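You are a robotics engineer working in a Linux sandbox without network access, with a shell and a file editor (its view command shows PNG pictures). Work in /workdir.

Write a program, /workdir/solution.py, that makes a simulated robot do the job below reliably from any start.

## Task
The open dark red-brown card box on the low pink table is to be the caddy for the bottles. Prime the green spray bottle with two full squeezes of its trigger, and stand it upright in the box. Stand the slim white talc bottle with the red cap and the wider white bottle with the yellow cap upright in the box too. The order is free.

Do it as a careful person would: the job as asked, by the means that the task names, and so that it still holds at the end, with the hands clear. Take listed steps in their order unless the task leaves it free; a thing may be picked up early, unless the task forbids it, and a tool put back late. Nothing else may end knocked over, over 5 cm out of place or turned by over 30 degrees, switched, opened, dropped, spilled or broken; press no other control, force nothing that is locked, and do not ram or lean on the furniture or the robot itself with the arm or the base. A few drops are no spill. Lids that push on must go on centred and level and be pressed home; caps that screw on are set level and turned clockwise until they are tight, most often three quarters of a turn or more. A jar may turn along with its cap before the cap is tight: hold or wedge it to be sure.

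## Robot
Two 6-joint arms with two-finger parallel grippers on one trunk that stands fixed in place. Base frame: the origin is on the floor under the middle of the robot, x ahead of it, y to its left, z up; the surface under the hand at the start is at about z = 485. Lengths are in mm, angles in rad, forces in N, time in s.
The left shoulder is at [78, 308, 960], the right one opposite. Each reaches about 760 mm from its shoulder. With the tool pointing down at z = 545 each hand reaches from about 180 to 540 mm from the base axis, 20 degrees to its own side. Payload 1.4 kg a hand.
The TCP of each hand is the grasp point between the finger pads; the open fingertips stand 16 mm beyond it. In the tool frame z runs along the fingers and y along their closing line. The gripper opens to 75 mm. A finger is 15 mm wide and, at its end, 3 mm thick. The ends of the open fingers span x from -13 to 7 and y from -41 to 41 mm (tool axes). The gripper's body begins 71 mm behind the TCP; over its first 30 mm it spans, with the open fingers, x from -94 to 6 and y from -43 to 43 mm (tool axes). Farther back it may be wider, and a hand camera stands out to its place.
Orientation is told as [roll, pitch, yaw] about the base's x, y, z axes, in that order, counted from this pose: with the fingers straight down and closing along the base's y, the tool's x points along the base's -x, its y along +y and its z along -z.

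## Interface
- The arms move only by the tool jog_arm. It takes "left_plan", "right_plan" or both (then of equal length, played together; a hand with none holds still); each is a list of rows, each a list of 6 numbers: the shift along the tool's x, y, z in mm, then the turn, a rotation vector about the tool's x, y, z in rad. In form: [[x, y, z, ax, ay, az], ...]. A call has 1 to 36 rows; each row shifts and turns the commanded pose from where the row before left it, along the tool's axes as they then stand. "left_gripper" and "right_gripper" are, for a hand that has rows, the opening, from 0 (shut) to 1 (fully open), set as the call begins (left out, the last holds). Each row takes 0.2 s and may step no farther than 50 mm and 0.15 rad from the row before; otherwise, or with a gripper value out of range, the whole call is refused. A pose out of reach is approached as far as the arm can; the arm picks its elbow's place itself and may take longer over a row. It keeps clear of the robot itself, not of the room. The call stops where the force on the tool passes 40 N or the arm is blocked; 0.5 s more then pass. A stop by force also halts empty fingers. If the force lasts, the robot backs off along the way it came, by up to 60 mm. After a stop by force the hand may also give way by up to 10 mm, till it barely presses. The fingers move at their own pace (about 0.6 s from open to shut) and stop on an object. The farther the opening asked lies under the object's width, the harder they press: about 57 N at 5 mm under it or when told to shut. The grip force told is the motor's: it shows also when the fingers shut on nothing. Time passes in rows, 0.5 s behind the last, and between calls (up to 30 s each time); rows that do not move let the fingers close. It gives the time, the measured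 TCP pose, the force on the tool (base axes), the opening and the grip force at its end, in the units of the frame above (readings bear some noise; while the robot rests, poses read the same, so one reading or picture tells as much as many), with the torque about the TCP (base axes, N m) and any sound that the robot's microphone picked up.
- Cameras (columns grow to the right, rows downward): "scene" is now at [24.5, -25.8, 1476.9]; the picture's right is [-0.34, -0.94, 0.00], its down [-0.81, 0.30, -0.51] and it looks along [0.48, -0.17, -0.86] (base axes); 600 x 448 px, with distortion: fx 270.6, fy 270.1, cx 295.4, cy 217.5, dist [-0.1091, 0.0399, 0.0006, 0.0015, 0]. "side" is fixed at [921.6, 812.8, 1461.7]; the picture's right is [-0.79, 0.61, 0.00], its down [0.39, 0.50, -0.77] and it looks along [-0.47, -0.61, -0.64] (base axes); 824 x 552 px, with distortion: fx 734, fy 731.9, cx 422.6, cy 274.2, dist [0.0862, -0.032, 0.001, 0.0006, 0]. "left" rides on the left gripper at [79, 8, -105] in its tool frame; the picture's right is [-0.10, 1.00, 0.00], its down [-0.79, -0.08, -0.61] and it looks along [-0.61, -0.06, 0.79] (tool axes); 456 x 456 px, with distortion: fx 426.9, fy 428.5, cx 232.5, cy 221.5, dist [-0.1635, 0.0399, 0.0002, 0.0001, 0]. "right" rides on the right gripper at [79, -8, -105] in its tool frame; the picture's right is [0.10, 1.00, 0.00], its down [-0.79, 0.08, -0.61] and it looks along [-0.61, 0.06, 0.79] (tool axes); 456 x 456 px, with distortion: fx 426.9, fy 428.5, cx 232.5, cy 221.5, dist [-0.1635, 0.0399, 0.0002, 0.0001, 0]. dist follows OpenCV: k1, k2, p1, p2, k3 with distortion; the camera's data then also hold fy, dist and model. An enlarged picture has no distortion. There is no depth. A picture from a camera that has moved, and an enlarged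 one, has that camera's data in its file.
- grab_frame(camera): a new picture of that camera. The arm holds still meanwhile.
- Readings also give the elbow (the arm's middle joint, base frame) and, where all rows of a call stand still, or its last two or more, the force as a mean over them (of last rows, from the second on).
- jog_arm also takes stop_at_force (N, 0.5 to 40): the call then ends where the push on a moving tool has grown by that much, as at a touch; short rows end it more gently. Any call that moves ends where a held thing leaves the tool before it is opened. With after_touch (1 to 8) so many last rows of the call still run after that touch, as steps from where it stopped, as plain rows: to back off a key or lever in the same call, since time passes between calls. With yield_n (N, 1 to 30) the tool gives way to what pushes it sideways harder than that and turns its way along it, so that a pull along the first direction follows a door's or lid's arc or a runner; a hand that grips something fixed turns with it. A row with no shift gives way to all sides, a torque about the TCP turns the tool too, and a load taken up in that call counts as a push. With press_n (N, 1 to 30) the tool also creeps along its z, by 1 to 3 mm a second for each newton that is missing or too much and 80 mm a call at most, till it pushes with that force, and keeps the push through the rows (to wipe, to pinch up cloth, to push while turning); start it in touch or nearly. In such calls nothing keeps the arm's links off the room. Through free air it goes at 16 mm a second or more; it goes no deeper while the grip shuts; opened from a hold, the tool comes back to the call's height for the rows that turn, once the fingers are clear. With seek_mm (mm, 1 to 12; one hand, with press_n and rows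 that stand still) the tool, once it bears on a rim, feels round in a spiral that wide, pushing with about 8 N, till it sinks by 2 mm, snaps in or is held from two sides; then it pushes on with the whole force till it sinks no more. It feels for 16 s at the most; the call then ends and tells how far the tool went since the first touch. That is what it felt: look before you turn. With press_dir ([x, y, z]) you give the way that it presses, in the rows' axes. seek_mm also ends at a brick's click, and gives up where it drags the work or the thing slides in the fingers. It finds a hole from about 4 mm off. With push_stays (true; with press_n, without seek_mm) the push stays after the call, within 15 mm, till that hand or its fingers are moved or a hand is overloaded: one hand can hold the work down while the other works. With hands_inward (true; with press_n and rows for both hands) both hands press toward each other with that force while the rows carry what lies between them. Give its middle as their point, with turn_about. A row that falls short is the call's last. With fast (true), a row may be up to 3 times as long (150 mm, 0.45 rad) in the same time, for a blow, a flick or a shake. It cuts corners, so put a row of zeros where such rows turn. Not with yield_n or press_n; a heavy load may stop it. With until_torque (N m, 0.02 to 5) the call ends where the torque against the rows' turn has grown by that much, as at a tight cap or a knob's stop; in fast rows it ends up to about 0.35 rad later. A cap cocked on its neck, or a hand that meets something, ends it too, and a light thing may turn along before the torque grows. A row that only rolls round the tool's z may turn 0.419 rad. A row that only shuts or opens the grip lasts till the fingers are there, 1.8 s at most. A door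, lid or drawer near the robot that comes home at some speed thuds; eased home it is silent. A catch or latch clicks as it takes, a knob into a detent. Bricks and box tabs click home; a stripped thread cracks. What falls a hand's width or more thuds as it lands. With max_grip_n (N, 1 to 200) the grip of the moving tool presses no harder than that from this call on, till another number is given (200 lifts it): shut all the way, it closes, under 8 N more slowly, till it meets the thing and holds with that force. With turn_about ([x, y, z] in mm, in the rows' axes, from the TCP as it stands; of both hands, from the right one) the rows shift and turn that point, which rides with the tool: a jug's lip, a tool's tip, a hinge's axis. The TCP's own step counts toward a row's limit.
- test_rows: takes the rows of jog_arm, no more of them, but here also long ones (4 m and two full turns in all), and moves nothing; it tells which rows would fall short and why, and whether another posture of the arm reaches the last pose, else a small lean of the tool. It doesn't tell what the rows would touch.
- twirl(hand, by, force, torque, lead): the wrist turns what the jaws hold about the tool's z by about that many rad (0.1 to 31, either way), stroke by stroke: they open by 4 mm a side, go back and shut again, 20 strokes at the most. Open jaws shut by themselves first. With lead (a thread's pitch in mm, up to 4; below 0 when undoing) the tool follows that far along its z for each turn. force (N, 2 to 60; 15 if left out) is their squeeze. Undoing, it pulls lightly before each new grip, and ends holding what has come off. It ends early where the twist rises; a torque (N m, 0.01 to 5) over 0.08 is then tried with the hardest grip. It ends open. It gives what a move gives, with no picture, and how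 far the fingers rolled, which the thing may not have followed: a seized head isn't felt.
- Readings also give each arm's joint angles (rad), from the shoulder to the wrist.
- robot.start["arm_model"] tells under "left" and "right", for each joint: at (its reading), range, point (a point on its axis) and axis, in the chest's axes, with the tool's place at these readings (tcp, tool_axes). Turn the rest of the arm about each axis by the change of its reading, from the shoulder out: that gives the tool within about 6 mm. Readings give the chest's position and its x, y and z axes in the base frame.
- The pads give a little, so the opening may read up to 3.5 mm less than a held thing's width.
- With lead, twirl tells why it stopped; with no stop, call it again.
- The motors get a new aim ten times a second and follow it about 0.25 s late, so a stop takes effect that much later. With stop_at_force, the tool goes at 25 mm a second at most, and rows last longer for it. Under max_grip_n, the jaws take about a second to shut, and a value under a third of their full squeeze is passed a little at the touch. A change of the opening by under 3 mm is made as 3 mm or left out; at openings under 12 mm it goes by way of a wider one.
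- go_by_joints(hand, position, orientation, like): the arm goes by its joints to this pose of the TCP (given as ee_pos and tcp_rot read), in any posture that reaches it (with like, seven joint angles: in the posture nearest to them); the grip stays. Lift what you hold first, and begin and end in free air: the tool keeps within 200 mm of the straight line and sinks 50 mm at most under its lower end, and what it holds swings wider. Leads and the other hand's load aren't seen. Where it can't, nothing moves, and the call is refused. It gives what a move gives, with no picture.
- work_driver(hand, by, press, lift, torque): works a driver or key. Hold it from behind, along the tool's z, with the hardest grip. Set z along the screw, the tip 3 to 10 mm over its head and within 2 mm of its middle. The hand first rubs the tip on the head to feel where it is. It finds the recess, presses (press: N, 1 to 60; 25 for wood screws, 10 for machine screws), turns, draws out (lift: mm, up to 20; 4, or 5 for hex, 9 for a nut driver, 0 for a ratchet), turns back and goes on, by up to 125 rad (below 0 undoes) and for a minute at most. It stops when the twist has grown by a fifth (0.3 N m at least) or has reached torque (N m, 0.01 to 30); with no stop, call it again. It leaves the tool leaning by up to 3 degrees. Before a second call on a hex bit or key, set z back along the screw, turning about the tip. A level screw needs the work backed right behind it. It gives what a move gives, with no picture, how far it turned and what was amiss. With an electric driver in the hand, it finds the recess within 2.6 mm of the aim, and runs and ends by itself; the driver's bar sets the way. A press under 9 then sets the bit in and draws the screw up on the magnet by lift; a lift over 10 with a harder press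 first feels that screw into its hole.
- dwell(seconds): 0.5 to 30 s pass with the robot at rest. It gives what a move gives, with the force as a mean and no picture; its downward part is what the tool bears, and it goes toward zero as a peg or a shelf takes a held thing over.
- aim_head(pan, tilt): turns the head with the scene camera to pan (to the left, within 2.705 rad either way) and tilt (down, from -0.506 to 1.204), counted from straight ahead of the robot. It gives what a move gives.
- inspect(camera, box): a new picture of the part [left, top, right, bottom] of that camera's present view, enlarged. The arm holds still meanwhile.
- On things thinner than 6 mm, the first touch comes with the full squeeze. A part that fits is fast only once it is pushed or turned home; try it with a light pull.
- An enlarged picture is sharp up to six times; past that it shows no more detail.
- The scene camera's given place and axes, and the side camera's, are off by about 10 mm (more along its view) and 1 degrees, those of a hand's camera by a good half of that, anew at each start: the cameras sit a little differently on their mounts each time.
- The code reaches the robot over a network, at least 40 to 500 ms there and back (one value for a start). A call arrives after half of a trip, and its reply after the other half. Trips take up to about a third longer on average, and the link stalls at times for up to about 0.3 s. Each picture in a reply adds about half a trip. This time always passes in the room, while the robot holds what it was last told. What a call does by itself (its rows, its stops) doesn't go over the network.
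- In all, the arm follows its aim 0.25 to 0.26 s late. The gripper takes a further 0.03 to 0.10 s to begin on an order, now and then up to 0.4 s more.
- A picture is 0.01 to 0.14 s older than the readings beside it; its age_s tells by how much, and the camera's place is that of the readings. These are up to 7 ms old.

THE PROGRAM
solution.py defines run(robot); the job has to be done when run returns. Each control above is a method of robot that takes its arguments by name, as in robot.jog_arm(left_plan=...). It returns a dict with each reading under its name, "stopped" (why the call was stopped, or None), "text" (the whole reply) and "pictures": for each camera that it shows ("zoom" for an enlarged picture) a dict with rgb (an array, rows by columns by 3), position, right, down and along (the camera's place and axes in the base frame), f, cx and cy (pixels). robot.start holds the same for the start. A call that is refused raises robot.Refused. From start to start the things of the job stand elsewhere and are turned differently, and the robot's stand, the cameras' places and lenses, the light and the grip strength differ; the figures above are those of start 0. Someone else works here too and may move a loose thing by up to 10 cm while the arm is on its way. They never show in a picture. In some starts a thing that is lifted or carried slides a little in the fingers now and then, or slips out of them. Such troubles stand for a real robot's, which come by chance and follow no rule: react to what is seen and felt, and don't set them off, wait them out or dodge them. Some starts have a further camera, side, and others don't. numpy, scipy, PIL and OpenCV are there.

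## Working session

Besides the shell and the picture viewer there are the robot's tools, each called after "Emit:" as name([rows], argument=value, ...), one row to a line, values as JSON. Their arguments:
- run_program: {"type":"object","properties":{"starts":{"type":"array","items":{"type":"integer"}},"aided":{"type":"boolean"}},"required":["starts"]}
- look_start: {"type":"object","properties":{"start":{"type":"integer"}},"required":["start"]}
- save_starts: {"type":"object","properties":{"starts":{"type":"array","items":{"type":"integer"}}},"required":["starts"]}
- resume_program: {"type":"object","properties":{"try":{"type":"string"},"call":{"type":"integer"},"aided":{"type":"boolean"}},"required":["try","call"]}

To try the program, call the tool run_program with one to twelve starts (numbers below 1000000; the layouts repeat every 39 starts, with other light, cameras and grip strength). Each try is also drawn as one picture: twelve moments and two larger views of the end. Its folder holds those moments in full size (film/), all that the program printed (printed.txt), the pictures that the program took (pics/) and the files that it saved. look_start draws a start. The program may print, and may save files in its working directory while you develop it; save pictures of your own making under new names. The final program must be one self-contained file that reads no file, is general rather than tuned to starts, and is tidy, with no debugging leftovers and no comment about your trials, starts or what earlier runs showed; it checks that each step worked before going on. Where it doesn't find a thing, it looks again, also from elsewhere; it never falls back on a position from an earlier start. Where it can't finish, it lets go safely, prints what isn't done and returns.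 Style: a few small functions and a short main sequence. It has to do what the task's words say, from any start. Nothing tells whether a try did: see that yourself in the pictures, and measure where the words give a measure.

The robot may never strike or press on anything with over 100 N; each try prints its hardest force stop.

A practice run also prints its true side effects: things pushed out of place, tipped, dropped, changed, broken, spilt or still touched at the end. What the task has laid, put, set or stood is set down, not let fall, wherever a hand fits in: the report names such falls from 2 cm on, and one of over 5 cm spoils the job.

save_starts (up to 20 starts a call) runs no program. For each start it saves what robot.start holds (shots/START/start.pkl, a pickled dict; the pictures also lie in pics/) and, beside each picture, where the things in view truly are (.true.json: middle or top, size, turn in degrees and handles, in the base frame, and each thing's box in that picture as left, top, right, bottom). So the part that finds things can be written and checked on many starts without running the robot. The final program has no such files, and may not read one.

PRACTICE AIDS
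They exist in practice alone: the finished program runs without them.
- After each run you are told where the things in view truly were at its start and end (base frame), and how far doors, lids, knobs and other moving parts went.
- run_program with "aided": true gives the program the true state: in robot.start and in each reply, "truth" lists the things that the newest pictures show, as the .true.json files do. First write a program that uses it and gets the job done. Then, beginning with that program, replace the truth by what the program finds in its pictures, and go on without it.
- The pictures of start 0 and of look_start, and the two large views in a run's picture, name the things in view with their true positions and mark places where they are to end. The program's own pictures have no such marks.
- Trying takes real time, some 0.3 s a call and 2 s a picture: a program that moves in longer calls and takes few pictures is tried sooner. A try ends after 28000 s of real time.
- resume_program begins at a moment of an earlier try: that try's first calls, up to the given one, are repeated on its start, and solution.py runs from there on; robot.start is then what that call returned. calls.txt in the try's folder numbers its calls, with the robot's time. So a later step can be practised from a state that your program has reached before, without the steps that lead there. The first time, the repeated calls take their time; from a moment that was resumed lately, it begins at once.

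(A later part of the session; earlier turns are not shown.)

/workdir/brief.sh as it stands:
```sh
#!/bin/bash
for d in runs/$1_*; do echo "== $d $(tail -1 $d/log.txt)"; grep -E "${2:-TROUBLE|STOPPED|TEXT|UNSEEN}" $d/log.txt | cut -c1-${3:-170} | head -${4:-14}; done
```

Emit:
run_program(starts=[109,110,124,127,134,145,146,101], aided=true)

```text
start 109: the program ran to its end; ended at 713 s after 407 calls; force stops 0; side effects: none; picture: runs/023_start109/film.png
truly, at the start (base frame, mm): water spray bottle trigger middle [622.0, 71.0, 665.0], turned to -0.0 degrees (shut 0.0, open 20.0); water spray bottle middle [624.0, 102.0, 597.0], turned 86.0 degrees; gift case top [626.0, -185.0, 489.0], turned -100.0 degrees; talc bottle middle [245.0, -134.0, 538.0], turned 58.0 degrees; micellar water bottle middle [341.0, 41.0, 551.0], turned 82.0 degrees; white silk posy middle [392.0, -251.0, 597.0], turned 45.0 degrees; flask cap middle [204.0, -204.0, 703.0], turned 45.0 degrees; lid middle [341.0, 41.0, 612.0], turned 82.0 degrees; talc bottle cap middle [245.0, -134.0, 585.0], turned 58.0 degrees; vacuum flask middle [204.0, -204.0, 596.0], turned 45.0 degrees; small vase middle [396.0, -255.0, 533.0], turned 45.0 degrees; bubble tissue box middle [237.0, -424.0, 533.0], turned 42.0 degrees; keepsake box middle [626.0, -185.0, 510.0], turned -100.0 degrees
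truly, at the end (base frame, mm): water spray bottle trigger middle [594.0, -149.0, 669.0], turned to -0.0 degrees (shut 0.0, open 20.0); water spray bottle middle [624.0, -155.0, 601.0], turned -10.0 degrees; gift case top [626.0, -185.0, 489.0], turned -100.0 degrees; talc bottle middle [623.0, -228.0, 542.0], turned -175.0 degrees; micellar water bottle middle [666.0, -225.0, 555.0], turned -80.0 degrees; flask cap middle [204.0, -204.0, 703.0], turned 45.0 degrees; white silk posy middle [392.0, -251.0, 597.0], turned 45.0 degrees; bubble tissue box middle [237.0, -424.0, 533.0], turned 42.0 degrees; vacuum flask middle [204.0, -204.0, 596.0], turned 45.0 degrees; small vase middle [396.0, -255.0, 533.0], turned 45.0 degrees
truly, parts that move: water spray bottle trigger turns from 0 (shut) to 20 (open) degrees: -0 at the start, -0 to 20 on the way, -0 at the end; desk lamp switch slides from 0 (shut) to 2 (open) mm: -0 at the start, -0 to -0 on the way, -0 at the end
Trouble: there is no room to put the talc bottle down

start 110: the program ran to its end; ended at 530 s after 285 calls; force stops 0; side effects: none; picture: runs/023_start110/film.png
truly, at the start (base frame, mm): water spray bottle trigger middle [662.0, 26.0, 665.0], turned to -0.0 degrees (shut 0.0, open 20.0); water spray bottle middle [662.0, 56.0, 597.0], turned 90.0 degrees; gift case top [657.0, -183.0, 489.0], turned -37.0 degrees; talc bottle middle [298.0, -30.0, 538.0], turned 178.0 degrees; micellar water bottle middle [477.0, 68.0, 551.0], turned 39.0 degrees; lid middle [477.0, 68.0, 612.0], turned 39.0 degrees; white silk posy middle [414.0, -258.0, 597.0], turned 45.0 degrees; flask cap middle [226.0, -210.0, 703.0], turned 45.0 degrees; talc bottle cap middle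 [298.0, -30.0, 585.0], turned 178.0 degrees; small vase middle [418.0, -261.0, 533.0], turned 45.0 degrees; vacuum flask middle [226.0, -210.0, 596.0], turned 45.0 degrees; bubble tissue box middle [259.0, -431.0, 533.0], turned 42.0 degrees; keepsake box middle [657.0, -183.0, 510.0], turned -37.0 degrees
truly, at the end (base frame, mm): water spray bottle trigger middle [642.0, -154.0, 669.0], turned to -0.0 degrees (shut 0.0, open 20.0); water spray bottle middle [672.0, -162.0, 601.0], turned -14.0 degrees; gift case top [657.0, -183.0, 489.0], turned -37.0 degrees; talc bottle middle [598.0, -200.0, 542.0], turned -8.0 degrees; micellar water bottle middle [662.0, -233.0, 555.0], turned -41.0 degrees; flask cap middle [226.0, -210.0, 703.0], turned 45.0 degrees; white silk posy middle [414.0, -258.0, 597.0], turned 45.0 degrees; bubble tissue box middle [259.0, -431.0, 533.0], turned 42.0 degrees; vacuum flask middle [226.0, -210.0, 596.0], turned 45.0 degrees; small vase middle [418.0, -261.0, 533.0], turned 45.0 degrees
truly, parts that move: water spray bottle trigger turns from 0 (shut) to 20 (open) degrees: -0 at the start, -0 to 20 on the way, -0 at the end

start 124: the program ran to its end; ended at 522 s after 284 calls; force stops 0; side effects: none; picture: runs/023_start124/film.png
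truly, at the start (base frame, mm): water spray bottle trigger middle [661.0, 111.0, 665.0], turned to -0.0 degrees (shut 0.0, open 20.0); water spray bottle middle [644.0, 137.0, 597.0], turned 123.0 degrees; gift case top [566.0, -157.0, 489.0], turned -151.0 degrees; talc bottle middle [467.0, -30.0, 538.0], turned 159.0 degrees; micellar water bottle middle [388.0, -49.0, 551.0], turned -42.0 degrees; white silk posy middle [411.0, -271.0, 597.0], turned 45.0 degrees; flask cap middle [223.0, -223.0, 703.0], turned 45.0 degrees; lid middle [388.0, -49.0, 612.0], turned -42.0 degrees; small vase middle [416.0, -274.0, 533.0], turned 45.0 degrees; vacuum flask middle [223.0, -223.0, 596.0], turned 45.0 degrees; talc bottle cap middle [467.0, -30.0, 585.0], turned 159.0 degrees; keepsake box middle [566.0, -157.0, 510.0], turned -151.0 degrees; bubble tissue box middle [257.0, -444.0, 533.0], turned 42.0 degrees
truly, at the end (base frame, mm): water spray bottle trigger middle [617.0, -175.0, 669.0], turned to -0.0 degrees (shut 0.0, open 20.0); water spray bottle middle [587.0, -167.0, 601.0], turned 164.0 degrees; gift case top [566.0, -157.0, 489.0], turned -151.0 degrees; talc bottle middle [557.0, -220.0, 542.0], turned 70.0 degrees; micellar water bottle middle [584.0, -102.0, 555.0], turned -57.0 degrees; flask cap middle [223.0, -223.0, 703.0], turned 45.0 degrees; white silk posy middle [411.0, -271.0, 597.0], turned 45.0 degrees; bubble tissue box middle [257.0, -444.0, 533.0], turned 42.0 degrees; vacuum flask middle [223.0, -223.0, 596.0], turned 45.0 degrees; small vase middle [416.0, -274.0, 533.0], turned 45.0 degrees; talc bottle cap middle [557.0, -220.0, 589.0], turned 70.0 degrees
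truly, parts that move: water spray bottle trigger turns from 0 (shut) to 20 (open) degrees: -0 at the start, -0 to 20 on the way, -0 at the end; desk lamp switch slides from 0 (shut) to 2 (open) mm: -0 at the start, -0 to -0 on the way, -0 at the end
Trouble: there is no room to put the spray bottle down

start 127: the program ran to its end; ended at 691 s after 385 calls; force stops 0; side effects: none; picture: runs/023_start127/film.png
truly, at the start (base frame, mm): water spray bottle trigger middle [629.0, 131.0, 665.0], turned to -0.0 degrees (shut 0.0, open 20.0); water spray bottle middle [621.0, 161.0, 597.0], turned 105.0 degrees; gift case top [600.0, -23.0, 489.0], turned -44.0 degrees; talc bottle middle [450.0, -44.0, 538.0], turned 118.0 degrees; micellar water bottle middle [433.0, 110.0, 551.0], turned -178.0 degrees; flask cap middle [287.0, -149.0, 703.0], turned 45.0 degrees; white silk posy middle [475.0, -196.0, 597.0], turned 45.0 degrees; talc bottle cap middle [450.0, -44.0, 585.0], turned 118.0 degrees; lid middle [433.0, 110.0, 612.0], turned -178.0 degrees; vacuum flask middle [287.0, -149.0, 596.0], turned 45.0 degrees; small vase middle [479.0, -200.0, 533.0], turned 45.0 degrees; bubble tissue box middle [321.0, -369.0, 533.0], turned 42.0 degrees; keepsake box middle [600.0, -23.0, 510.0], turned -44.0 degrees
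truly, at the end (base frame, mm): water spray bottle trigger middle [657.0, -11.0, 669.0], turned to -0.0 degrees (shut 0.0, open 20.0); water spray bottle middle [628.0, -22.0, 601.0], turned -159.0 degrees; gift case top [600.0, -23.0, 489.0], turned -44.0 degrees; talc bottle middle [544.0, -34.0, 542.0], turned 105.0 degrees; micellar water bottle middle [598.0, -80.0, 555.0], turned -167.0 degrees; flask cap middle [287.0, -149.0, 703.0], turned 45.0 degrees; white silk posy middle [475.0, -196.0, 597.0], turned 45.0 degrees; bubble tissue box middle [321.0, -369.0, 533.0], turned 42.0 degrees; vacuum flask middle [287.0, -149.0, 596.0], turned 45.0 degrees
truly, parts that move: water spray bottle trigger turns from 0 (shut) to 20 (open) degrees: -0 at the start, -0 to 20 on the way, -0 at the end
Trouble: the left arm was stopped: stopped in row 4 (left hand): the arm was blocked; the commanded pose is now the measured one
Trouble: the spray bottle doesn't stand where it was put

start 134: the program ran to its end; ended at 442 s after 229 calls; force stops 0; side effects: none; picture: runs/023_start134/film.png
truly, at the start (base frame, mm): water spray bottle trigger middle [624.0, 86.0, 665.0], turned to -0.0 degrees (shut 0.0, open 20.0); water spray bottle middle [634.0, 57.0, 597.0], turned -71.0 degrees; gift case top [679.0, -151.0, 489.0], turned -43.0 degrees; talc bottle middle [438.0, -49.0, 538.0], turned 55.0 degrees; micellar water bottle middle [400.0, 18.0, 551.0], turned -42.0 degrees; white silk posy middle [419.0, -279.0, 597.0], turned 45.0 degrees; flask cap middle [231.0, -231.0, 703.0], turned 45.0 degrees; small vase middle [423.0, -282.0, 533.0], turned 45.0 degrees; vacuum flask middle [231.0, -231.0, 596.0], turned 45.0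 degrees; talc bottle cap middle [438.0, -49.0, 585.0], turned 55.0 degrees; bubble tissue box middle [265.0, -452.0, 533.0], turned 42.0 degrees; lid middle [400.0, 18.0, 612.0], turned -42.0 degrees; keepsake box middle [679.0, -151.0, 510.0], turned -43.0 degrees
truly, at the end (base frame, mm): water spray bottle trigger middle [723.0, -137.0, 669.0], turned to -0.0 degrees (shut 0.0, open 20.0); water spray bottle middle [694.0, -126.0, 601.0], turned 160.0 degrees; gift case top [680.0, -151.0, 489.0], turned -43.0 degrees; talc bottle middle [614.0, -156.0, 542.0], turned 28.0 degrees; micellar water bottle middle [677.0, -204.0, 555.0], turned -122.0 degrees; flask cap middle [231.0, -231.0, 703.0], turned 45.0 degrees; white silk posy middle [419.0, -279.0, 597.0], turned 45.0 degrees; bubble tissue box middle [265.0, -452.0, 533.0], turned 42.0 degrees; vacuum flask middle [231.0, -231.0, 596.0], turned 45.0 degrees; small vase middle [423.0, -282.0, 533.0], turned 45.0 degrees
truly, parts that move: water spray bottle trigger turns from 0 (shut) to 20 (open) degrees: -0 at the start, -0 to 20 on the way, -0 at the end; desk lamp switch slides from 0 (shut) to 2 (open) mm: -0 at the start, -0 to -0 on the way, -0 at the end

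start 145: the program ran to its end; ended at 440 s after 277 calls; force stops 0; side effects: none; picture: runs/023_start145/film.png
truly, at the start (base frame, mm): water spray bottle trigger middle [558.0, 237.0, 665.0], turned to -0.0 degrees (shut 0.0, open 20.0); water spray bottle middle [582.0, 218.0, 597.0], turned -38.0 degrees; gift case top [644.0, 18.0, 489.0], turned 97.0 degrees; talc bottle middle [284.0, -67.0, 538.0], turned 56.0 degrees; micellar water bottle middle [366.0, 34.0, 551.0], turned 24.0 degrees; lid middle [366.0, 34.0, 612.0], turned 24.0 degrees; flask cap middle [230.0, -206.0, 703.0], turned 45.0 degrees; talc bottle cap middle [284.0, -67.0, 585.0], turned 56.0 degrees; white silk posy middle [418.0, -253.0, 597.0], turned 45.0 degrees; vacuum flask middle [230.0, -206.0, 596.0], turned 45.0 degrees; small vase middle [422.0, -257.0, 533.0], turned 45.0 degrees; keepsake box middle [644.0, 18.0, 510.0], turned 97.0 degrees
truly, at the end (base frame, mm): water spray bottle trigger middle [629.0, 1.0, 669.0], turned to -0.0 degrees (shut 0.0, open 20.0); water spray bottle middle [659.0, 5.0, 601.0], turned 7.0 degrees; gift case top [644.0, 18.0, 489.0], turned 97.0 degrees; talc bottle middle [608.0, -44.0, 542.0], turned 145.0 degrees; micellar water bottle middle [604.0, 44.0, 555.0], turned 61.0 degrees; flask cap middle [230.0, -206.0, 703.0], turned 45.0 degrees; white silk posy middle [418.0, -253.0, 597.0], turned 45.0 degrees; bubble tissue box middle [264.0, -426.0, 533.0], turned 42.0 degrees; vacuum flask middle [230.0, -206.0, 596.0], turned 45.0 degrees; small vase middle [422.0, -257.0, 533.0], turned 45.0 degrees
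truly, parts that move: water spray bottle trigger turns from 0 (shut) to 20 (open) degrees: -0 at the start, -0 to 20 on the way, -0 at the end

start 146: the program ran to its end; ended at 439 s after 233 calls; force stops 0; side effects: none; picture: runs/023_start146/film.png
truly, at the start (base frame, mm): water spray bottle trigger middle [628.0, 172.0, 665.0], turned to -0.0 degrees (shut 0.0, open 20.0); water spray bottle middle [626.0, 141.0, 597.0], turned -94.0 degrees; gift case top [532.0, 10.0, 489.0], turned -136.0 degrees; talc bottle middle [270.0, -54.0, 538.0], turned 124.0 degrees; micellar water bottle middle [389.0, 83.0, 551.0], turned -174.0 degrees; white silk posy middle [411.0, -189.0, 597.0], turned 45.0 degrees; flask cap middle [223.0, -141.0, 703.0], turned 45.0 degrees; lid middle [389.0, 83.0, 612.0], turned -174.0 degrees; talc bottle cap middle [270.0, -54.0, 585.0], turned 124.0 degrees; vacuum flask middle [223.0, -141.0, 596.0], turned 45.0 degrees; small vase middle [416.0, -192.0, 533.0], turned 45.0 degrees; keepsake box middle [532.0, 10.0, 510.0], turned -136.0 degrees; bubble tissue box middle [257.0, -362.0, 533.0], turned 42.0 degrees
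truly, at the end (base frame, mm): water spray bottle trigger middle [570.0, 27.0, 669.0], turned to -0.0 degrees (shut 0.0, open 20.0); water spray bottle middle [558.0, -1.0, 601.0], turned -112.0 degrees; gift case top [532.0, 10.0, 489.0], turned -136.0 degrees; talc bottle middle [538.0, 68.0, 542.0], turned -172.0 degrees; micellar water bottle middle [483.0, 12.0, 555.0], turned -173.0 degrees; flask cap middle [223.0, -141.0, 703.0], turned 45.0 degrees; white silk posy middle [411.0, -189.0, 597.0], turned 45.0 degrees; bubble tissue box middle [257.0, -362.0, 533.0], turned 42.0 degrees; vacuum flask middle [223.0, -141.0, 596.0], turned 45.0 degrees
truly, parts that move: water spray bottle trigger turns from 0 (shut) to 20 (open) degrees: -0 at the start, -0 to 20 on the way, -0 at the end

start 101: the program ran to its end; ended at 406 s after 250 calls; force stops 0; side effects: none; picture: runs/023_start101/film.png
truly, at the start (base frame, mm): water spray bottle trigger middle [405.0, 165.0, 665.0], turned to -0.0 degrees (shut 0.0, open 20.0); water spray bottle middle [428.0, 144.0, 597.0], turned -43.0 degrees; gift case top [529.0, -280.0, 489.0], turned -87.0 degrees; talc bottle middle [301.0, -125.0, 538.0], turned 140.0 degrees; micellar water bottle middle [309.0, -12.0, 551.0], turned -141.0 degrees; white silk posy middle [263.0, -337.0, 597.0], turned 45.0 degrees; lid middle [309.0, -12.0, 612.0], turned -141.0 degrees; small vase middle [267.0, -341.0, 533.0], turned 45.0 degrees; talc bottle cap middle [301.0, -125.0, 585.0], turned 140.0 degrees; keepsake box middle [529.0, -280.0, 510.0], turned -87.0 degrees; vacuum flask middle [75.0, -290.0, 596.0], turned 45.0 degrees; bubble tissue box middle [109.0, -511.0, 533.0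], turned 42.0 degrees
truly, at the end (base frame, mm): water spray bottle trigger middle [528.0, -313.0, 669.0], turned to -0.0 degrees (shut 0.0, open 20.0); water spray bottle middle [549.0, -291.0, 601.0], turned 48.0 degrees; gift case top [529.0, -280.0, 489.0], turned -87.0 degrees; talc bottle middle [587.0, -322.0, 542.0], turned 13.0 degrees; micellar water bottle middle [489.0, -250.0, 555.0], turned 163.0 degrees; white silk posy middle [263.0, -337.0, 597.0], turned 45.0 degrees; lid middle [489.0, -250.0, 616.0], turned 163.0 degrees; small vase middle [267.0, -341.0, 533.0], turned 45.0 degrees; talc bottle cap middle [587.0, -322.0, 589.0], turned 13.0 degrees; vacuum flask middle [75.0, -290.0, 596.0], turned 45.0 degrees
truly, parts that move: water spray bottle trigger turns from 0 (shut) to 20 (open) degrees: -0 at the start, -0 to 20 on the way, -0 at the end
```

```bash
cd /workdir && ./brief.sh 023 "TROUBLE|STOPPED|TEXT|UNSEEN|STEP" 150 20
```

```text
== runs/023_start101  250   406 END
   2     6 TEXT ['left hand out of reach, approached as far as the arm can: row 3 (row 3: joint 4 at its end (1 is at the shoulder); short by 7.0 mm a
  30    66 STEP 4s stow wide r t-0 h13 z79
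  74   125 STEP 4s stow talc r t30 h87 z84
 120   200 STEP 2s shift spray l t0 h-21 z210 askew 0
 161   259 STEP 1s prime spray r t78 h48 z152 askew 0
 203   331 STEP 1s stow spray r t15 h-40 z209 askew 0
 249   400 STEP 0s None
== runs/023_start109  407   713 END
  33    69 STEP 78s stow talc r t-45 h42 z90
  81   179 STEP 13s stow wide r t40 h81 z125
 105   235  sight 24 r box UNSEEN q 0.00 m 0.0 s 13.2 [0. 0. 0.] [0. 0. 0.] E [-0.3 -0.7  0.4 -0.1 -1.3 -0.7] [ -5.1 -12.7  -6.4] err [  3.2 -20.2] ya
 141   288 STEP 2s shift spray r t70 h23 z205 askew -28
 186   358 TEXT ["right hand out of reach, approached as far as the arm can: row 9 (row 9: the arm would meet the robot's body; short by 10.0 mm and 0
 187   358 TEXT ["right hand out of reach, approached as far as the arm can: row 1 (row 1: the arm would meet the robot's body; short by 6.0 mm and 0.
 188   359 TEXT ["right hand out of reach, approached as far as the arm can: row 1 (row 1: the arm would meet the robot's body; short by 6.0 mm and 0.
 189   360 TEXT ["right hand out of reach, approached as far as the arm can: row 1 (row 1: the arm would meet the robot's body; short by 6.0 mm and 0.
 190   361 TEXT ["right hand out of reach, approached as far as the arm can: row 1 (row 1: the arm would meet the robot's body; short by 7.0 mm and 0.
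 191   362 TEXT ["right hand out of reach, approached as far as the arm can: row 1 (row 1: the arm would meet the robot's body; short by 7.0 mm and 0.
 196   376 STEP 1s prime spray r t78 h57 z152 askew 0
 239   449 STEP 1s stow spray r t40 h-32 z207 askew 0
 261   484  sight 55 r box UNSEEN q 0.00 m 0.0 s 9.1 [0. 0. 0.] [0. 0. 0.] E [-0.5 -0.8 -0.6  1.4 -1.4 -2.6] [-4.9 -6.8 -9.7] err [  2.9 -20. ] yaw -0
 297   537 STEP 0s stow talc r t30 h-52 z84
 320   576  sight 67 r box UNSEEN q 0.13 m 0.7 s 5.4 [-7.7  2.7 -2.4] [0.1 0.9 0.3] E [ 0.1 -0.7  0.6  3.6 -4.3 -4.3] [12.6  2.4 -2. ] err [  2.5 -20.
 326   589 TROUBLE there is no room to put the talc bottle down
 361   639 STEP 0s stow talc r t30 h-20 z84
 407   713 STEP 0s None
== runs/023_start110  285   530 END
  25    56 STEP 80s stow wide r t40 h11 z76
  73   163 STEP 8s stow talc r t30 h102 z84
 127   265 STEP 2s prime spray l t78 h26 z152 askew 0
 168   336 STEP 2s shift spray l t67 h24 z147 askew 0
 210   402 TEXT ["left hand out of reach, approached as far as the arm can: row 8 (row 8: the arm would meet the robot's body; short by 3.0 mm and 0.0
 211   403 TEXT ["left hand out of reach, approached as far as the arm can: row 1 (row 1: the arm would meet the robot's body; short by 4.0 mm and 0.0
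 212   404 TEXT ["left hand out of reach, approached as far as the arm can: row 1 (row 1: the arm would meet the robot's body; short by 5.0 mm and 0.0
 213   405 TEXT ["left hand out of reach, approached as far as the arm can: row 1 (row 1: the arm would meet the robot's body; short by 4.0 mm and 0.0
 214   406 TEXT ["left hand out of reach, approached as far as the arm can: row 1 (row 1: the arm would meet the robot's body; short by 5.0 mm and 0.0
 215   407 TEXT ["left hand out of reach, approached as far as the arm can: row 1 (row 1: the arm would meet the robot's body; short by 5.0 mm and 0.0
 221   421 STEP 1s stow spray r t40 h51 z207 askew 0
 248   471  sight 51 r box UNSEEN q 0.00 m 0.0 s 12.8 [0. 0. 0.] [0. 0. 0.] E [ 1.6 -0.5 -0.9  3.5 -0.8 -4.9] [ 24.1   1.  -10.6] err [17.1  6.8] yaw 
 285   530 STEP 0s None
== runs/023_start124  284   522 END
  24    65 STEP 4s stow wide r t30 h-17 z77
  68   142 STEP 4s stow talc r t40 h-2 z83
  88   183  sight 20 r box UNSEEN q 0.00 m 0.0 s 11.4 [0. 0. 0.] [0. 0. 0.] E [-0.2 -0.5 -0.7 -3.8  0.4  0.5] [-23.2 -22.6  -2.9] err [  2.6 -20.1] ya
 120   235 STEP 1s prime spray l t78 h49 z152 askew 0
 162   311 STEP 2s stow spray l t40 h-6 z207 askew 44
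 190   363  sight 42 l box UNSEEN q 0.00 m 0.0 s 11.2 [0. 0. 0.] [0. 0. 0.] E [ 0.6 -0.1 -0.1  1.5  0.5  1.8] [  1.3 -14.5   5.1] err [  2.4 -20. ] ya
 198   377 TROUBLE there is no room to put the spray bottle down
 232   432 STEP 1s stow spray r t30 h-77 z208 askew 15
 252   470  sight 58 r box UNSEEN q 0.00 m 0.0 s 11.3 [0. 0. 0.] [0. 0. 0.] E [-0.3 -0.5 -0.7 -3.5  2.5 -0.5] [-20.7 -24.5  -0.1] err [  2.6 -19.9] ya
 284   522 STEP 0s None
== runs/023_start127  385   691 END
  18    40 STEP 87s stow wide l t40 h4 z76
  67   139 STEP 12s stow talc l t40 h20 z83
 116   216 STEP 2s prime spray l t78 h29 z152 askew 0
 163   290 STEP 2s stow spray l t67 h23 z147 askew 0
 187   328  sight 40 l box UNSEEN q 0.00 m 0.0 s 8.5 [0. 0. 0.] [0. 0. 0.] E [ 0.8 -0.3 -0.7  2.5  0.6 -2.5] [-9.1 11.8 -5.6] err [-10.5  14.1] yaw -0
 197   349 STOPPED stopped in row 4 (left hand): the arm was blocked; the commanded pose is now the measured  [('left', [581.4, -48.1, 802.1], 31.3), 
 197   349 TROUBLE the left arm was stopped: stopped in row 4 (left hand): the arm was blocked; the commanded pose is now the measured one
 229   389  sight 46 l spray UNSEEN q 0.22 m 0.4 s 2.5 [-1.2 -5.2  2.6] [ 0.3  0.9 -1.1] E [ 0.6 -0.5 -0.5  2.2 -0.2 -2.6] [-12.2  18.   -6.6] err [23
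 229   389 TROUBLE the spray bottle doesn't stand where it was put
 248   429 STEP 13s stow wide l t50 h-24 z124
 271   483  sight 57 l box UNSEEN q 0.00 m 0.0 s 8.3 [0. 0. 0.] [0. 0. 0.] E [ 0.7 -0.4 -0.7  2.9  0.5 -2. ] [ -8.8  16.5 -10. ] err [-10.6  14.2] yaw
 312   544 STEP 2s stow spray l t-6 h-94 z24 askew 0
 339   607  sight 71 l box UNSEEN q 0.00 m 0.0 s 12.4 [0. 0. 0.] [0. 0. 0.] E [ 0.4 -0.4 -0.6  2.5 -0.1 -2.5] [-12.   21.5  -4.9] err [-10.6  14.2] ya
 382   681 STEP 0s None
== runs/023_start134  229   441 END
  16    42 STEP 70s stow wide r t50 h10 z124
  42   115  sight 10 r box UNSEEN q 0.00 m 0.0 s 11.9 [0. 0. 0.] [0. 0. 0.] E [ 0.3 -0.1 -0.4  1.2 -0.9 -2.4] [-0.7  3.9 -3. ] err [0.9 5.1] yaw -1
  75   165 STEP 9s stow talc r t30 h-14 z84
 120   246 STEP 1s prime spray r t78 h-16 z152 askew 0
 164   322 STEP 1s stow spray r t70 h42 z205 askew -37
 193   379  sight 42 r box UNSEEN q 0.00 m 0.0 s 13.4 [0. 0. 0.] [0. 0. 0.] E [-0.9 -0.1 -0.   1.5 -1.3 -3.4] [-2.2  6.9 -2.4] err [0.1 6. ] yaw -1
 229   441 STEP 0s None
== runs/023_start145  277   440 END
  26    48 STEP 8s stow wide l t40 h-21 z76
  76   125 STEP 7s stow talc l t60 h-41 z82
  99   172  sight 22 l box UNSEEN q 0.00 m 0.0 s 12.1 [0. 0. 0.] [0. 0. 0.] E [-0.5 -0.4 -0.4  0.6 -0.4  2. ] [ 1.5  1.9 -4.4] err [ 4.6 -3.6] yaw -1
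 133   218 STEP 2s prime spray l t78 h58 z152 askew 0
 173   282 STEP 2s shift spray l t15 h-12 z209 askew 15
 217   344 STEP 1s stow spray r t60 h-62 z206 askew 0
 240   382  sight 53 r box UNSEEN q 0.00 m 0.0 s 12.4 [0. 0. 0.] [0. 0. 0.] E [ 0.1 -0.6 -0.6 -2.7 -1.8 -0.5] [-15.   -4.6  -4.3] err [ 4.7 -3.8] yaw 
 277   440 STEP 0s None
== runs/023_start146  233   439 END
  28    59 STEP 90s stow talc l t40 h-41 z83
  75   164 STEP 12s prime spray l t78 h10 z152 askew 0
  87   198 TEXT ['left hand out of reach, approached as far as the arm can: row 1 (row 1: joint 4 at its end (1 is at the shoulder); short by 4.0 mm a
 125   258 STEP 10s stow wide l t30 h6 z77
 172   335 STEP 2s stow spray l t67 h15 z147 askew 0
 197   378  sight 42 l box UNSEEN q 0.00 m 0.0 s 7.5 [0. 0. 0.] [0. 0. 0.] E [-0.3 -0.2 -0.6 -5.3 -1.4  4.1] [-16.4   2.1   1.3] err [  5.7 -11.8] yaw
 233   439 STEP 0s None
```

```bash
cd /workdir && grep -B14 -A14 "TROUBLE" runs/023_start109/log.txt | cut -c1-210; echo; grep -B10 -A10 "TROUBLE" runs/023_start124/log.txt | cut -c1-210
```

```text
 297   537 STEP 0s stow talc r t30 h-52 z84
 297   537   way r None r t-0 h-55 z304 [ 524. -216.] room [96, 66, 62] lean 0 0.1s
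 300   542  sight 61 r talc  q 0.68 m 15.6 s 1.4 [-6.9 -0.2 -1.9] [ 1.6 -4.9 -0.2] E [-0.1 -0.9  0.1  1.6 -2.  -1.7] [ 6.8 -9.2 -2.6] err [  5.1 -38.2]
 300   542   way r None r t30 h-57 z170 [ 543. -232.] room [65, 73, 2] lean 0 0.1s
 304   549  sight 62 r talc  q 0.54 m 13.3 s 1.6 [8.7 0.6 1.6] [ 4.7 -3.9 -1.1] E [-0.  -0.7  0.5  3.  -3.3 -3.5] [10.7 -1.2 -1.9] err [  5.3 -38.7]
 307   553  sight 63 r talc  q 0.33 m 6.0 s 1.5 [ 2.3  0.6 -0. ] [ 3.1 -1.9 -0.4] E [ 0.1 -0.7  0.6  3.6 -4.3 -4.3] [12.6  2.4 -2. ] err [  5.5 -38.7]
 309   556  at [ 0.1 -0.8  1.1]
 312   558  grip 27.0 55.6 trig -0.0
 315   564   way r talc r t30 h35 z161 [ 618. -250.] room [23, 28, 16] lean 8 0.1s
 320   576  hold 66 talc q 0.44 m 1.9 [-0.9 -0.8 -3.4] [  0.3 -10.4  -0.3] gap 27.0
 320   576  sight 67 r box UNSEEN q 0.13 m 0.7 s 5.4 [-7.7  2.7 -2.4] [0.1 0.9 0.3] E [ 0.1 -0.7  0.6  3.6 -4.3 -4.3] [12.6  2.4 -2. ] err [  2.5 -20. ] yaw -0
 320   576   way r talc r t30 h-45 z190 [473. -57.] room [17, 88, 88] lean 8 0.1s
 326   589  hold 68 talc q 0.55 m 3.4 [-0.9 -0.6 -3.2] [ 0.7 -9.3 -0.6] gap 27.0
 326   589  sight 69 r box  q 0.51 m 14.8 s 1.4 [  6.8 -20.9   7.1] [-3.7 -0.   1.6] E [ 0.  -0.7  0.   2.7 -1.7 -2.6] [ 5.9  1.6 -0.9] err [  3.3 -21.8] yaw 1
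 326   589 TROUBLE there is no room to put the talc bottle down
 328   591  grip 27.0 55.5 trig -0.0
 330   594  hold 71 talc q 0.43 m 11.1 [-2.3 -2.   0.4] [ -0.2 -28.5   0.4] gap 27.0
 330   594   way r talc r t39 h-22 z160 [467. -48.] room [94, 72, 72] lean 11 0.1s
 345   610  lower r t39 h-22 z85 64/2 55/2 45/2 35/1 24/4 14/3 11/3 6/2 3/3 -0/2 -2/4 -3/6 -> -2 xy [2.9 3.9] gap 27.0
 346   610  lean z 1 4 deg
 350   616  sight 73 r talc  q 0.58 m 1.0 s 1.7 [-17.2   2.8  -2.6] [-1.7  0.9  1. ] E [-0.2 -0.7 -0.2  1.7 -1.7 -1.7] [14.1 -3.7 -2. ] err [17.8 -9.4]
 353   623   way r None r t-0 h24 z435 [ 330. -420.] room [15, 43, 89] lean 0 0.1s
 358   632   way r None r t-20 h89 z352 [474. -54.] room [88, 77, 122] lean 0 0.1s
 361   639  sight 74 r talc  q 0.70 m 1.9 s 0.6 [-0.5  0.4 -5.5] [-1.8 -0.6 -1.3] E [-0.3 -1.1 -0.7  2.2 -0.7 -2.1] [15.1 -7.7 -0.4] err [  7.8 -12.1]
 361   639 pin 75 talc (array([459., -48.]), 'err [  7.8 -12.1]')
 361   639 map 76 |box [ 628. -205.] err [  2.5 -20. ] yaw -0 |posy [ 389. -272.] err [ -2.7 -20.9] |flask [ 201. -221.] err [ -3.1 -17.3] |wide [ 676. -248.] err [  9.5 -22. ] |spray [ 640. -176.] err [  7.4 -
 361   639 STEP 0s stow talc r t30 h-20 z84
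 361   639   way r None r t-10 h59 z218 [459. -61.] room [125, 92, 92] lean 0 0.1s
 363   643  sight 77 r talc  q 0.56 m 2.9 s 0.6 [4.8 5.4 0.3] [0.2 2.2 0.9] E [-0.3 -1.1 -0.8  1.8 -1.4 -1.4] [  6.  -11.7  -1.3] err [  8.5 -11.7]

 168   326  sight 37 l spray  q 0.64 m 3.8 s 1.9 [ 8.2 -5.1 -4.1] [-0.1 -1.5 -1.3] E [ 0.5 -0.2 -0.1  1.3  0.3  1.8] [ -1.5 -15.2   4.2] err [  8.1 -13.6] yaw -0
 172   332  sight 38 l spray  q 0.64 m 1.0 s 1.2 [-1.8 -3.5  0.8] [-0.4 -1.  -0.5] E [ 0.6 -0.1 -0.1  1.5  0.5  1.8] [  1.3 -14.5   5.1] err [  7.4 -14.2] yaw -0
 173   335  at [ 0.6 -0.2  0.2]
 176   338  grip 23.9 58.3 trig -0.0
 178   343   way l spray l t40 h6 z285 [ 530. -160.] room [43, 61, 17] lean 4 0.2s
 190   363  hold 41 spray q 0.67 m 4.3 [-3.6  0.3  0.7] [ 0.2 -1.4  0.2] gap 23.8
 190   363  sight 42 l box UNSEEN q 0.00 m 0.0 s 11.2 [0. 0. 0.] [0. 0. 0.] E [ 0.6 -0.1 -0.1  1.5  0.5  1.8] [  1.3 -14.5   5.1] err [  2.4 -20. ] yaw 0
 190   363   way l spray l t20 h-10 z255 [372. -69.] room [18, 18, 50] lean 21 0.2s
 198   377  hold 43 spray q 0.77 m 3.8 [-4.1 -0.5 -0.1] [-0.   0.8  0.4] gap 23.8
 198   377  sight 44 l box  q 0.76 m 2.4 s 1.3 [ 5.5 11.4 -0.7] [ 0.1 -0.2  1.8] E [ 0.6 -0.  -0.5  1.9 -0.   2.8] [ -0.8 -19.    5.6] err [  3.1 -18.7] yaw 1
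 198   377 TROUBLE there is no room to put the spray bottle down
 200   380  grip 23.8 58.0 trig -0.0
 202   382  hold 46 spray q 0.78 m 0.3 [-0.2 -0.2  0.7] [-0.   0.2  0.2] gap 23.8
 202   382   way l spray l t40 h-16 z285 [433. -72.] room [85, 37, 37] lean 20 0.1s
 216   402  lower l t40 h-16 z210 70/-3 59/-3 47/-3 37/-2 28/-3 18/-1 15/-3 10/-1 9/-2 9/1 -> 8 xy [-0.3  0.1] gap 23.8
 217   402  lean z 1 -1 deg
 221   409  sight 48 l spray  q 0.62 m 0.3 s 2.4 [ 5.9 -3.1  1.4] [-1.   0.4  0.2] E [ 0.5 -0.  -0.4  2.2  0.5  3.5] [ -5.3 -19.1   6.1] err [ -2.6 -19.8] yaw 2
 224   416   way l None l t-0 h-24 z435 [330. 420.] room [37, 83, 83] lean 0 0.1s
 229   426   way r None r t-0 h-4 z320 [369. -94.] room [102, 65, 79] lean 0 0.1s
 232   432  sight 49 r spray  q 0.56 m 0.3 s 0.8 [ 1.   0.5 -2.1] [ 0.4  0.2 -0.2] E [-0.5 -0.3 -0.6 -3.   0.8 -0.2] [-20.  -21.1  -0.3] err [ -1.7 -20.7] yaw 2
 232   432 pin 50 spray (array([434., -71.]), 'err [ -1.7 -20.7] yaw 2')
```

```bash
cd /workdir && sed -n '/ 33    69 STEP/,/STEP 13s/p' runs/023_start109/log.txt | cut -c1-230; echo ...; sed -n '/239   449 STEP/,/297   537 STEP/p' runs/023_start109/log.txt | cut -c1-400
```

```text
  33    69 STEP 78s stow talc r t-45 h42 z90
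  33    69   way r None r t-30 h17 z213 [ 257. -115.] room [54, 108, 53] lean 0 0.3s
  37   108  sight 8 r talc  q 0.90 m 3.3 s 0.3 [ 6.4  3.3 -8.2] [ 0.7 -1.3 -0.2] E [-0.2 -0.8  0.7 -0.4 -1.5 -1. ] [ -8.3 -12.5  -0.6] err [ -8.2 -15.5]
  37   108   way r None r t-45 h33 z160 [246. -83.] room [49, 69, 17] lean 0 0.3s
  41   116  sight 9 r talc  q 0.70 m 1.3 s 0.7 [-0.3  0.9 -0.7] [ 1.5 -0.8  0.7] E [-0.4 -0.6  0.8  0.2 -1.4 -1.1] [-6.6 -9.9 -1.6] err [ -8.3 -15.6]
  45   120  sight 10 r talc  q 0.75 m 1.0 s 0.4 [1.7 2.  3.1] [-0.2 -0.2 -0.1] E [-0.4 -0.5  0.7  0.  -1.3 -1.2] [ -7.6 -11.7  -3.2] err [ -7.8 -15. ]
  46   122  at [-0.8 -0.1 -0.8]
  49   125  grip 28.9 56.5 trig -0.0
  51   129   way r talc r t-45 h122 z169 [ 572. -239.] room [25, 62, 26] lean 11 0.3s
  55   140  hold 13 talc q 0.94 m 1.1 [-0.5 -0.1  2.7] [-0.1 -0.5 -0.1] gap 28.9
  55   140  sight 14 r box  q 0.94 m 1.8 s 0.3 [-12.3  -1.3  -1. ] [-0.8  0.3 -0.1] E [-0.3 -0.7  0.4  0.1 -0.8 -0.8] [  0.6 -14.3  -4.1] err [  1.4 -19.1] yaw -1
  69   154  lower r t-44 h122 z91 67/4 56/5 46/-0 35/6 25/3 15/4 11/-2 7/7 3/5 -0/4 -1/5 -1/7 -> 0 xy [ 4.2 -0.1] gap 28.9
  70   154  lean z 4 0 deg
  74   162  sight 16 r talc  q 0.87 m 0.4 s 0.6 [2.7 0.7 0.3] [ 0.7 -0.1 -0. ] E [-0.3 -0.6  0.5  0.2 -0.9 -0.9] [  0.2 -14.   -4.3] err [ -1.7 -17. ]
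  77   168   way r None r t-0 h24 z435 [ 330. -420.] room [33, 87, 97] lean 0 0.1s
  81   179 map 17 |wide [338.  26.] err [ -3.  -15.3] |box [ 629. -205.] err [  3.2 -20.2] yaw -0 |spray [628.  97.] err [  3.5 -13.4] yaw 0 |posy [ 389. -272.] err [ -3.2 -20.9] |flask [ 201. -221.] err [ -3.1 -17.3] |talc [ 581.
  81   179 STEP 13s stow wide r t40 h81 z125
...
 239   449 STEP 1s stow spray r t40 h-32 z207 askew 0
 239   449   way r None r t10 h-6 z353 [446. -19.] room [97, 77, 112] lean 0 0.1s
 241   455  sight 49 r spray  q 0.61 m 1.0 s 1.3 [-1.4 -1.4 -4.7] [ 0.8  0.3 -0.9] E [-0.6 -0.8 -0.5  1.4 -1.1 -2.2] [-5.4 -8.7 -5.6] err [  0.2 -15.1] yaw -1
 241   455   way r None r t40 h-39 z245 [440.  36.] room [116, 93, 54] lean 0 0.1s
 244   460  sight 50 r spray  q 0.58 m 1.0 s 1.6 [-1.6  0.4  5.1] [ 0.8 -0.3 -0.8] E [-0.7 -0.6 -0.6  1.9 -0.9 -2.7] [-2.1 -7.4 -8. ] err [ -0.2 -15.2] yaw -2
 248   465  sight 51 r spray  q 0.57 m 2.5 s 1.4 [ 0.2 -3.2 -2.4] [-0.2  2.1  0.3] E [-0.5 -0.8 -0.6  1.4 -1.4 -2.6] [-4.9 -6.8 -9.7] err [  0.3 -15.7] yaw -1
 250   468  at [-2.3  0.7 -0.1]
 253   471  grip 23.7 56.0 trig -0.0
 256   477   way r spray r t40 h-22 z287 [ 621. -179.] room [69, 25, 25] lean 0 0.2s
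 261   484  hold 54 spray q 0.56 m 1.2 [1.7 0.1 0.5] [-0.4 -3.  -0. ] gap 23.7
 261   484  sight 55 r box UNSEEN q 0.00 m 0.0 s 9.1 [0. 0. 0.] [0. 0. 0.] E [-0.5 -0.8 -0.6  1.4 -1.4 -2.6] [-4.9 -6.8 -9.7] err [  2.9 -20. ] yaw -0
 261   484   way r spray r t20 h-29 z255 [437. -89.] room [24, 26, 50] lean 22 0.1s
 267   494  hold 56 spray q 0.65 m 1.2 [0.2 0.1 0.7] [-0.6 -0.7 -0.2] gap 23.7
 267   494  sight 57 r box  q 0.75 m 0.3 s 1.2 [ 0.9  2.7 -1.3] [-0.   0.1  0. ] E [-0.6 -0.9 -0.6  1.4 -1.5 -2.4] [-6.2 -8.  -9.2] err [  3.2 -19.5] yaw -0
 267   494   way r spray r t42 h-22 z285 [ 618. -178.] room [54, 25, 25] lean 21 0.1s
 285   517  lower r t42 h-22 z210 68/-2 58/-3 47/-3 37/-2 24/-3 19/-3 15/-2 12/-0 8/-2 2/-3 1/-1 1/2 -> 0 xy [ 1.6 -0.4] gap 23.7
 286   517  lean z 5 2 deg
 290   524  sight 59 r spray  q 0.56 m 4.0 s 2.1 [12.3  3.9 -3.5] [-1.   1.4  0.1] E [-0.8 -1.  -0.4  0.7 -1.4 -2.3] [-10.8  -9.1  -7.5] err [  1.3 -19.9] yaw -1
 293   531   way r None r t-0 h24 z435 [ 330. -420.] room [78, 76, 96] lean 0 0.0s
 297   537 map 60 |box [ 629. -205.] err [  2.5 -20. ] yaw -0 |posy [ 391. -271.] err [ -0.7 -19.9] |flask [ 201. -221.] err [ -3.1 -17.3] |talc [ 581. -273.] err [  7.1 -37.7] |wide [ 676. -248.] err [  9.6 -21.8] |spray [ 639. -176.] err [  7.  -19.7] yaw 1
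 297   537 STEP 0s stow talc r t30 h-52 z84
```

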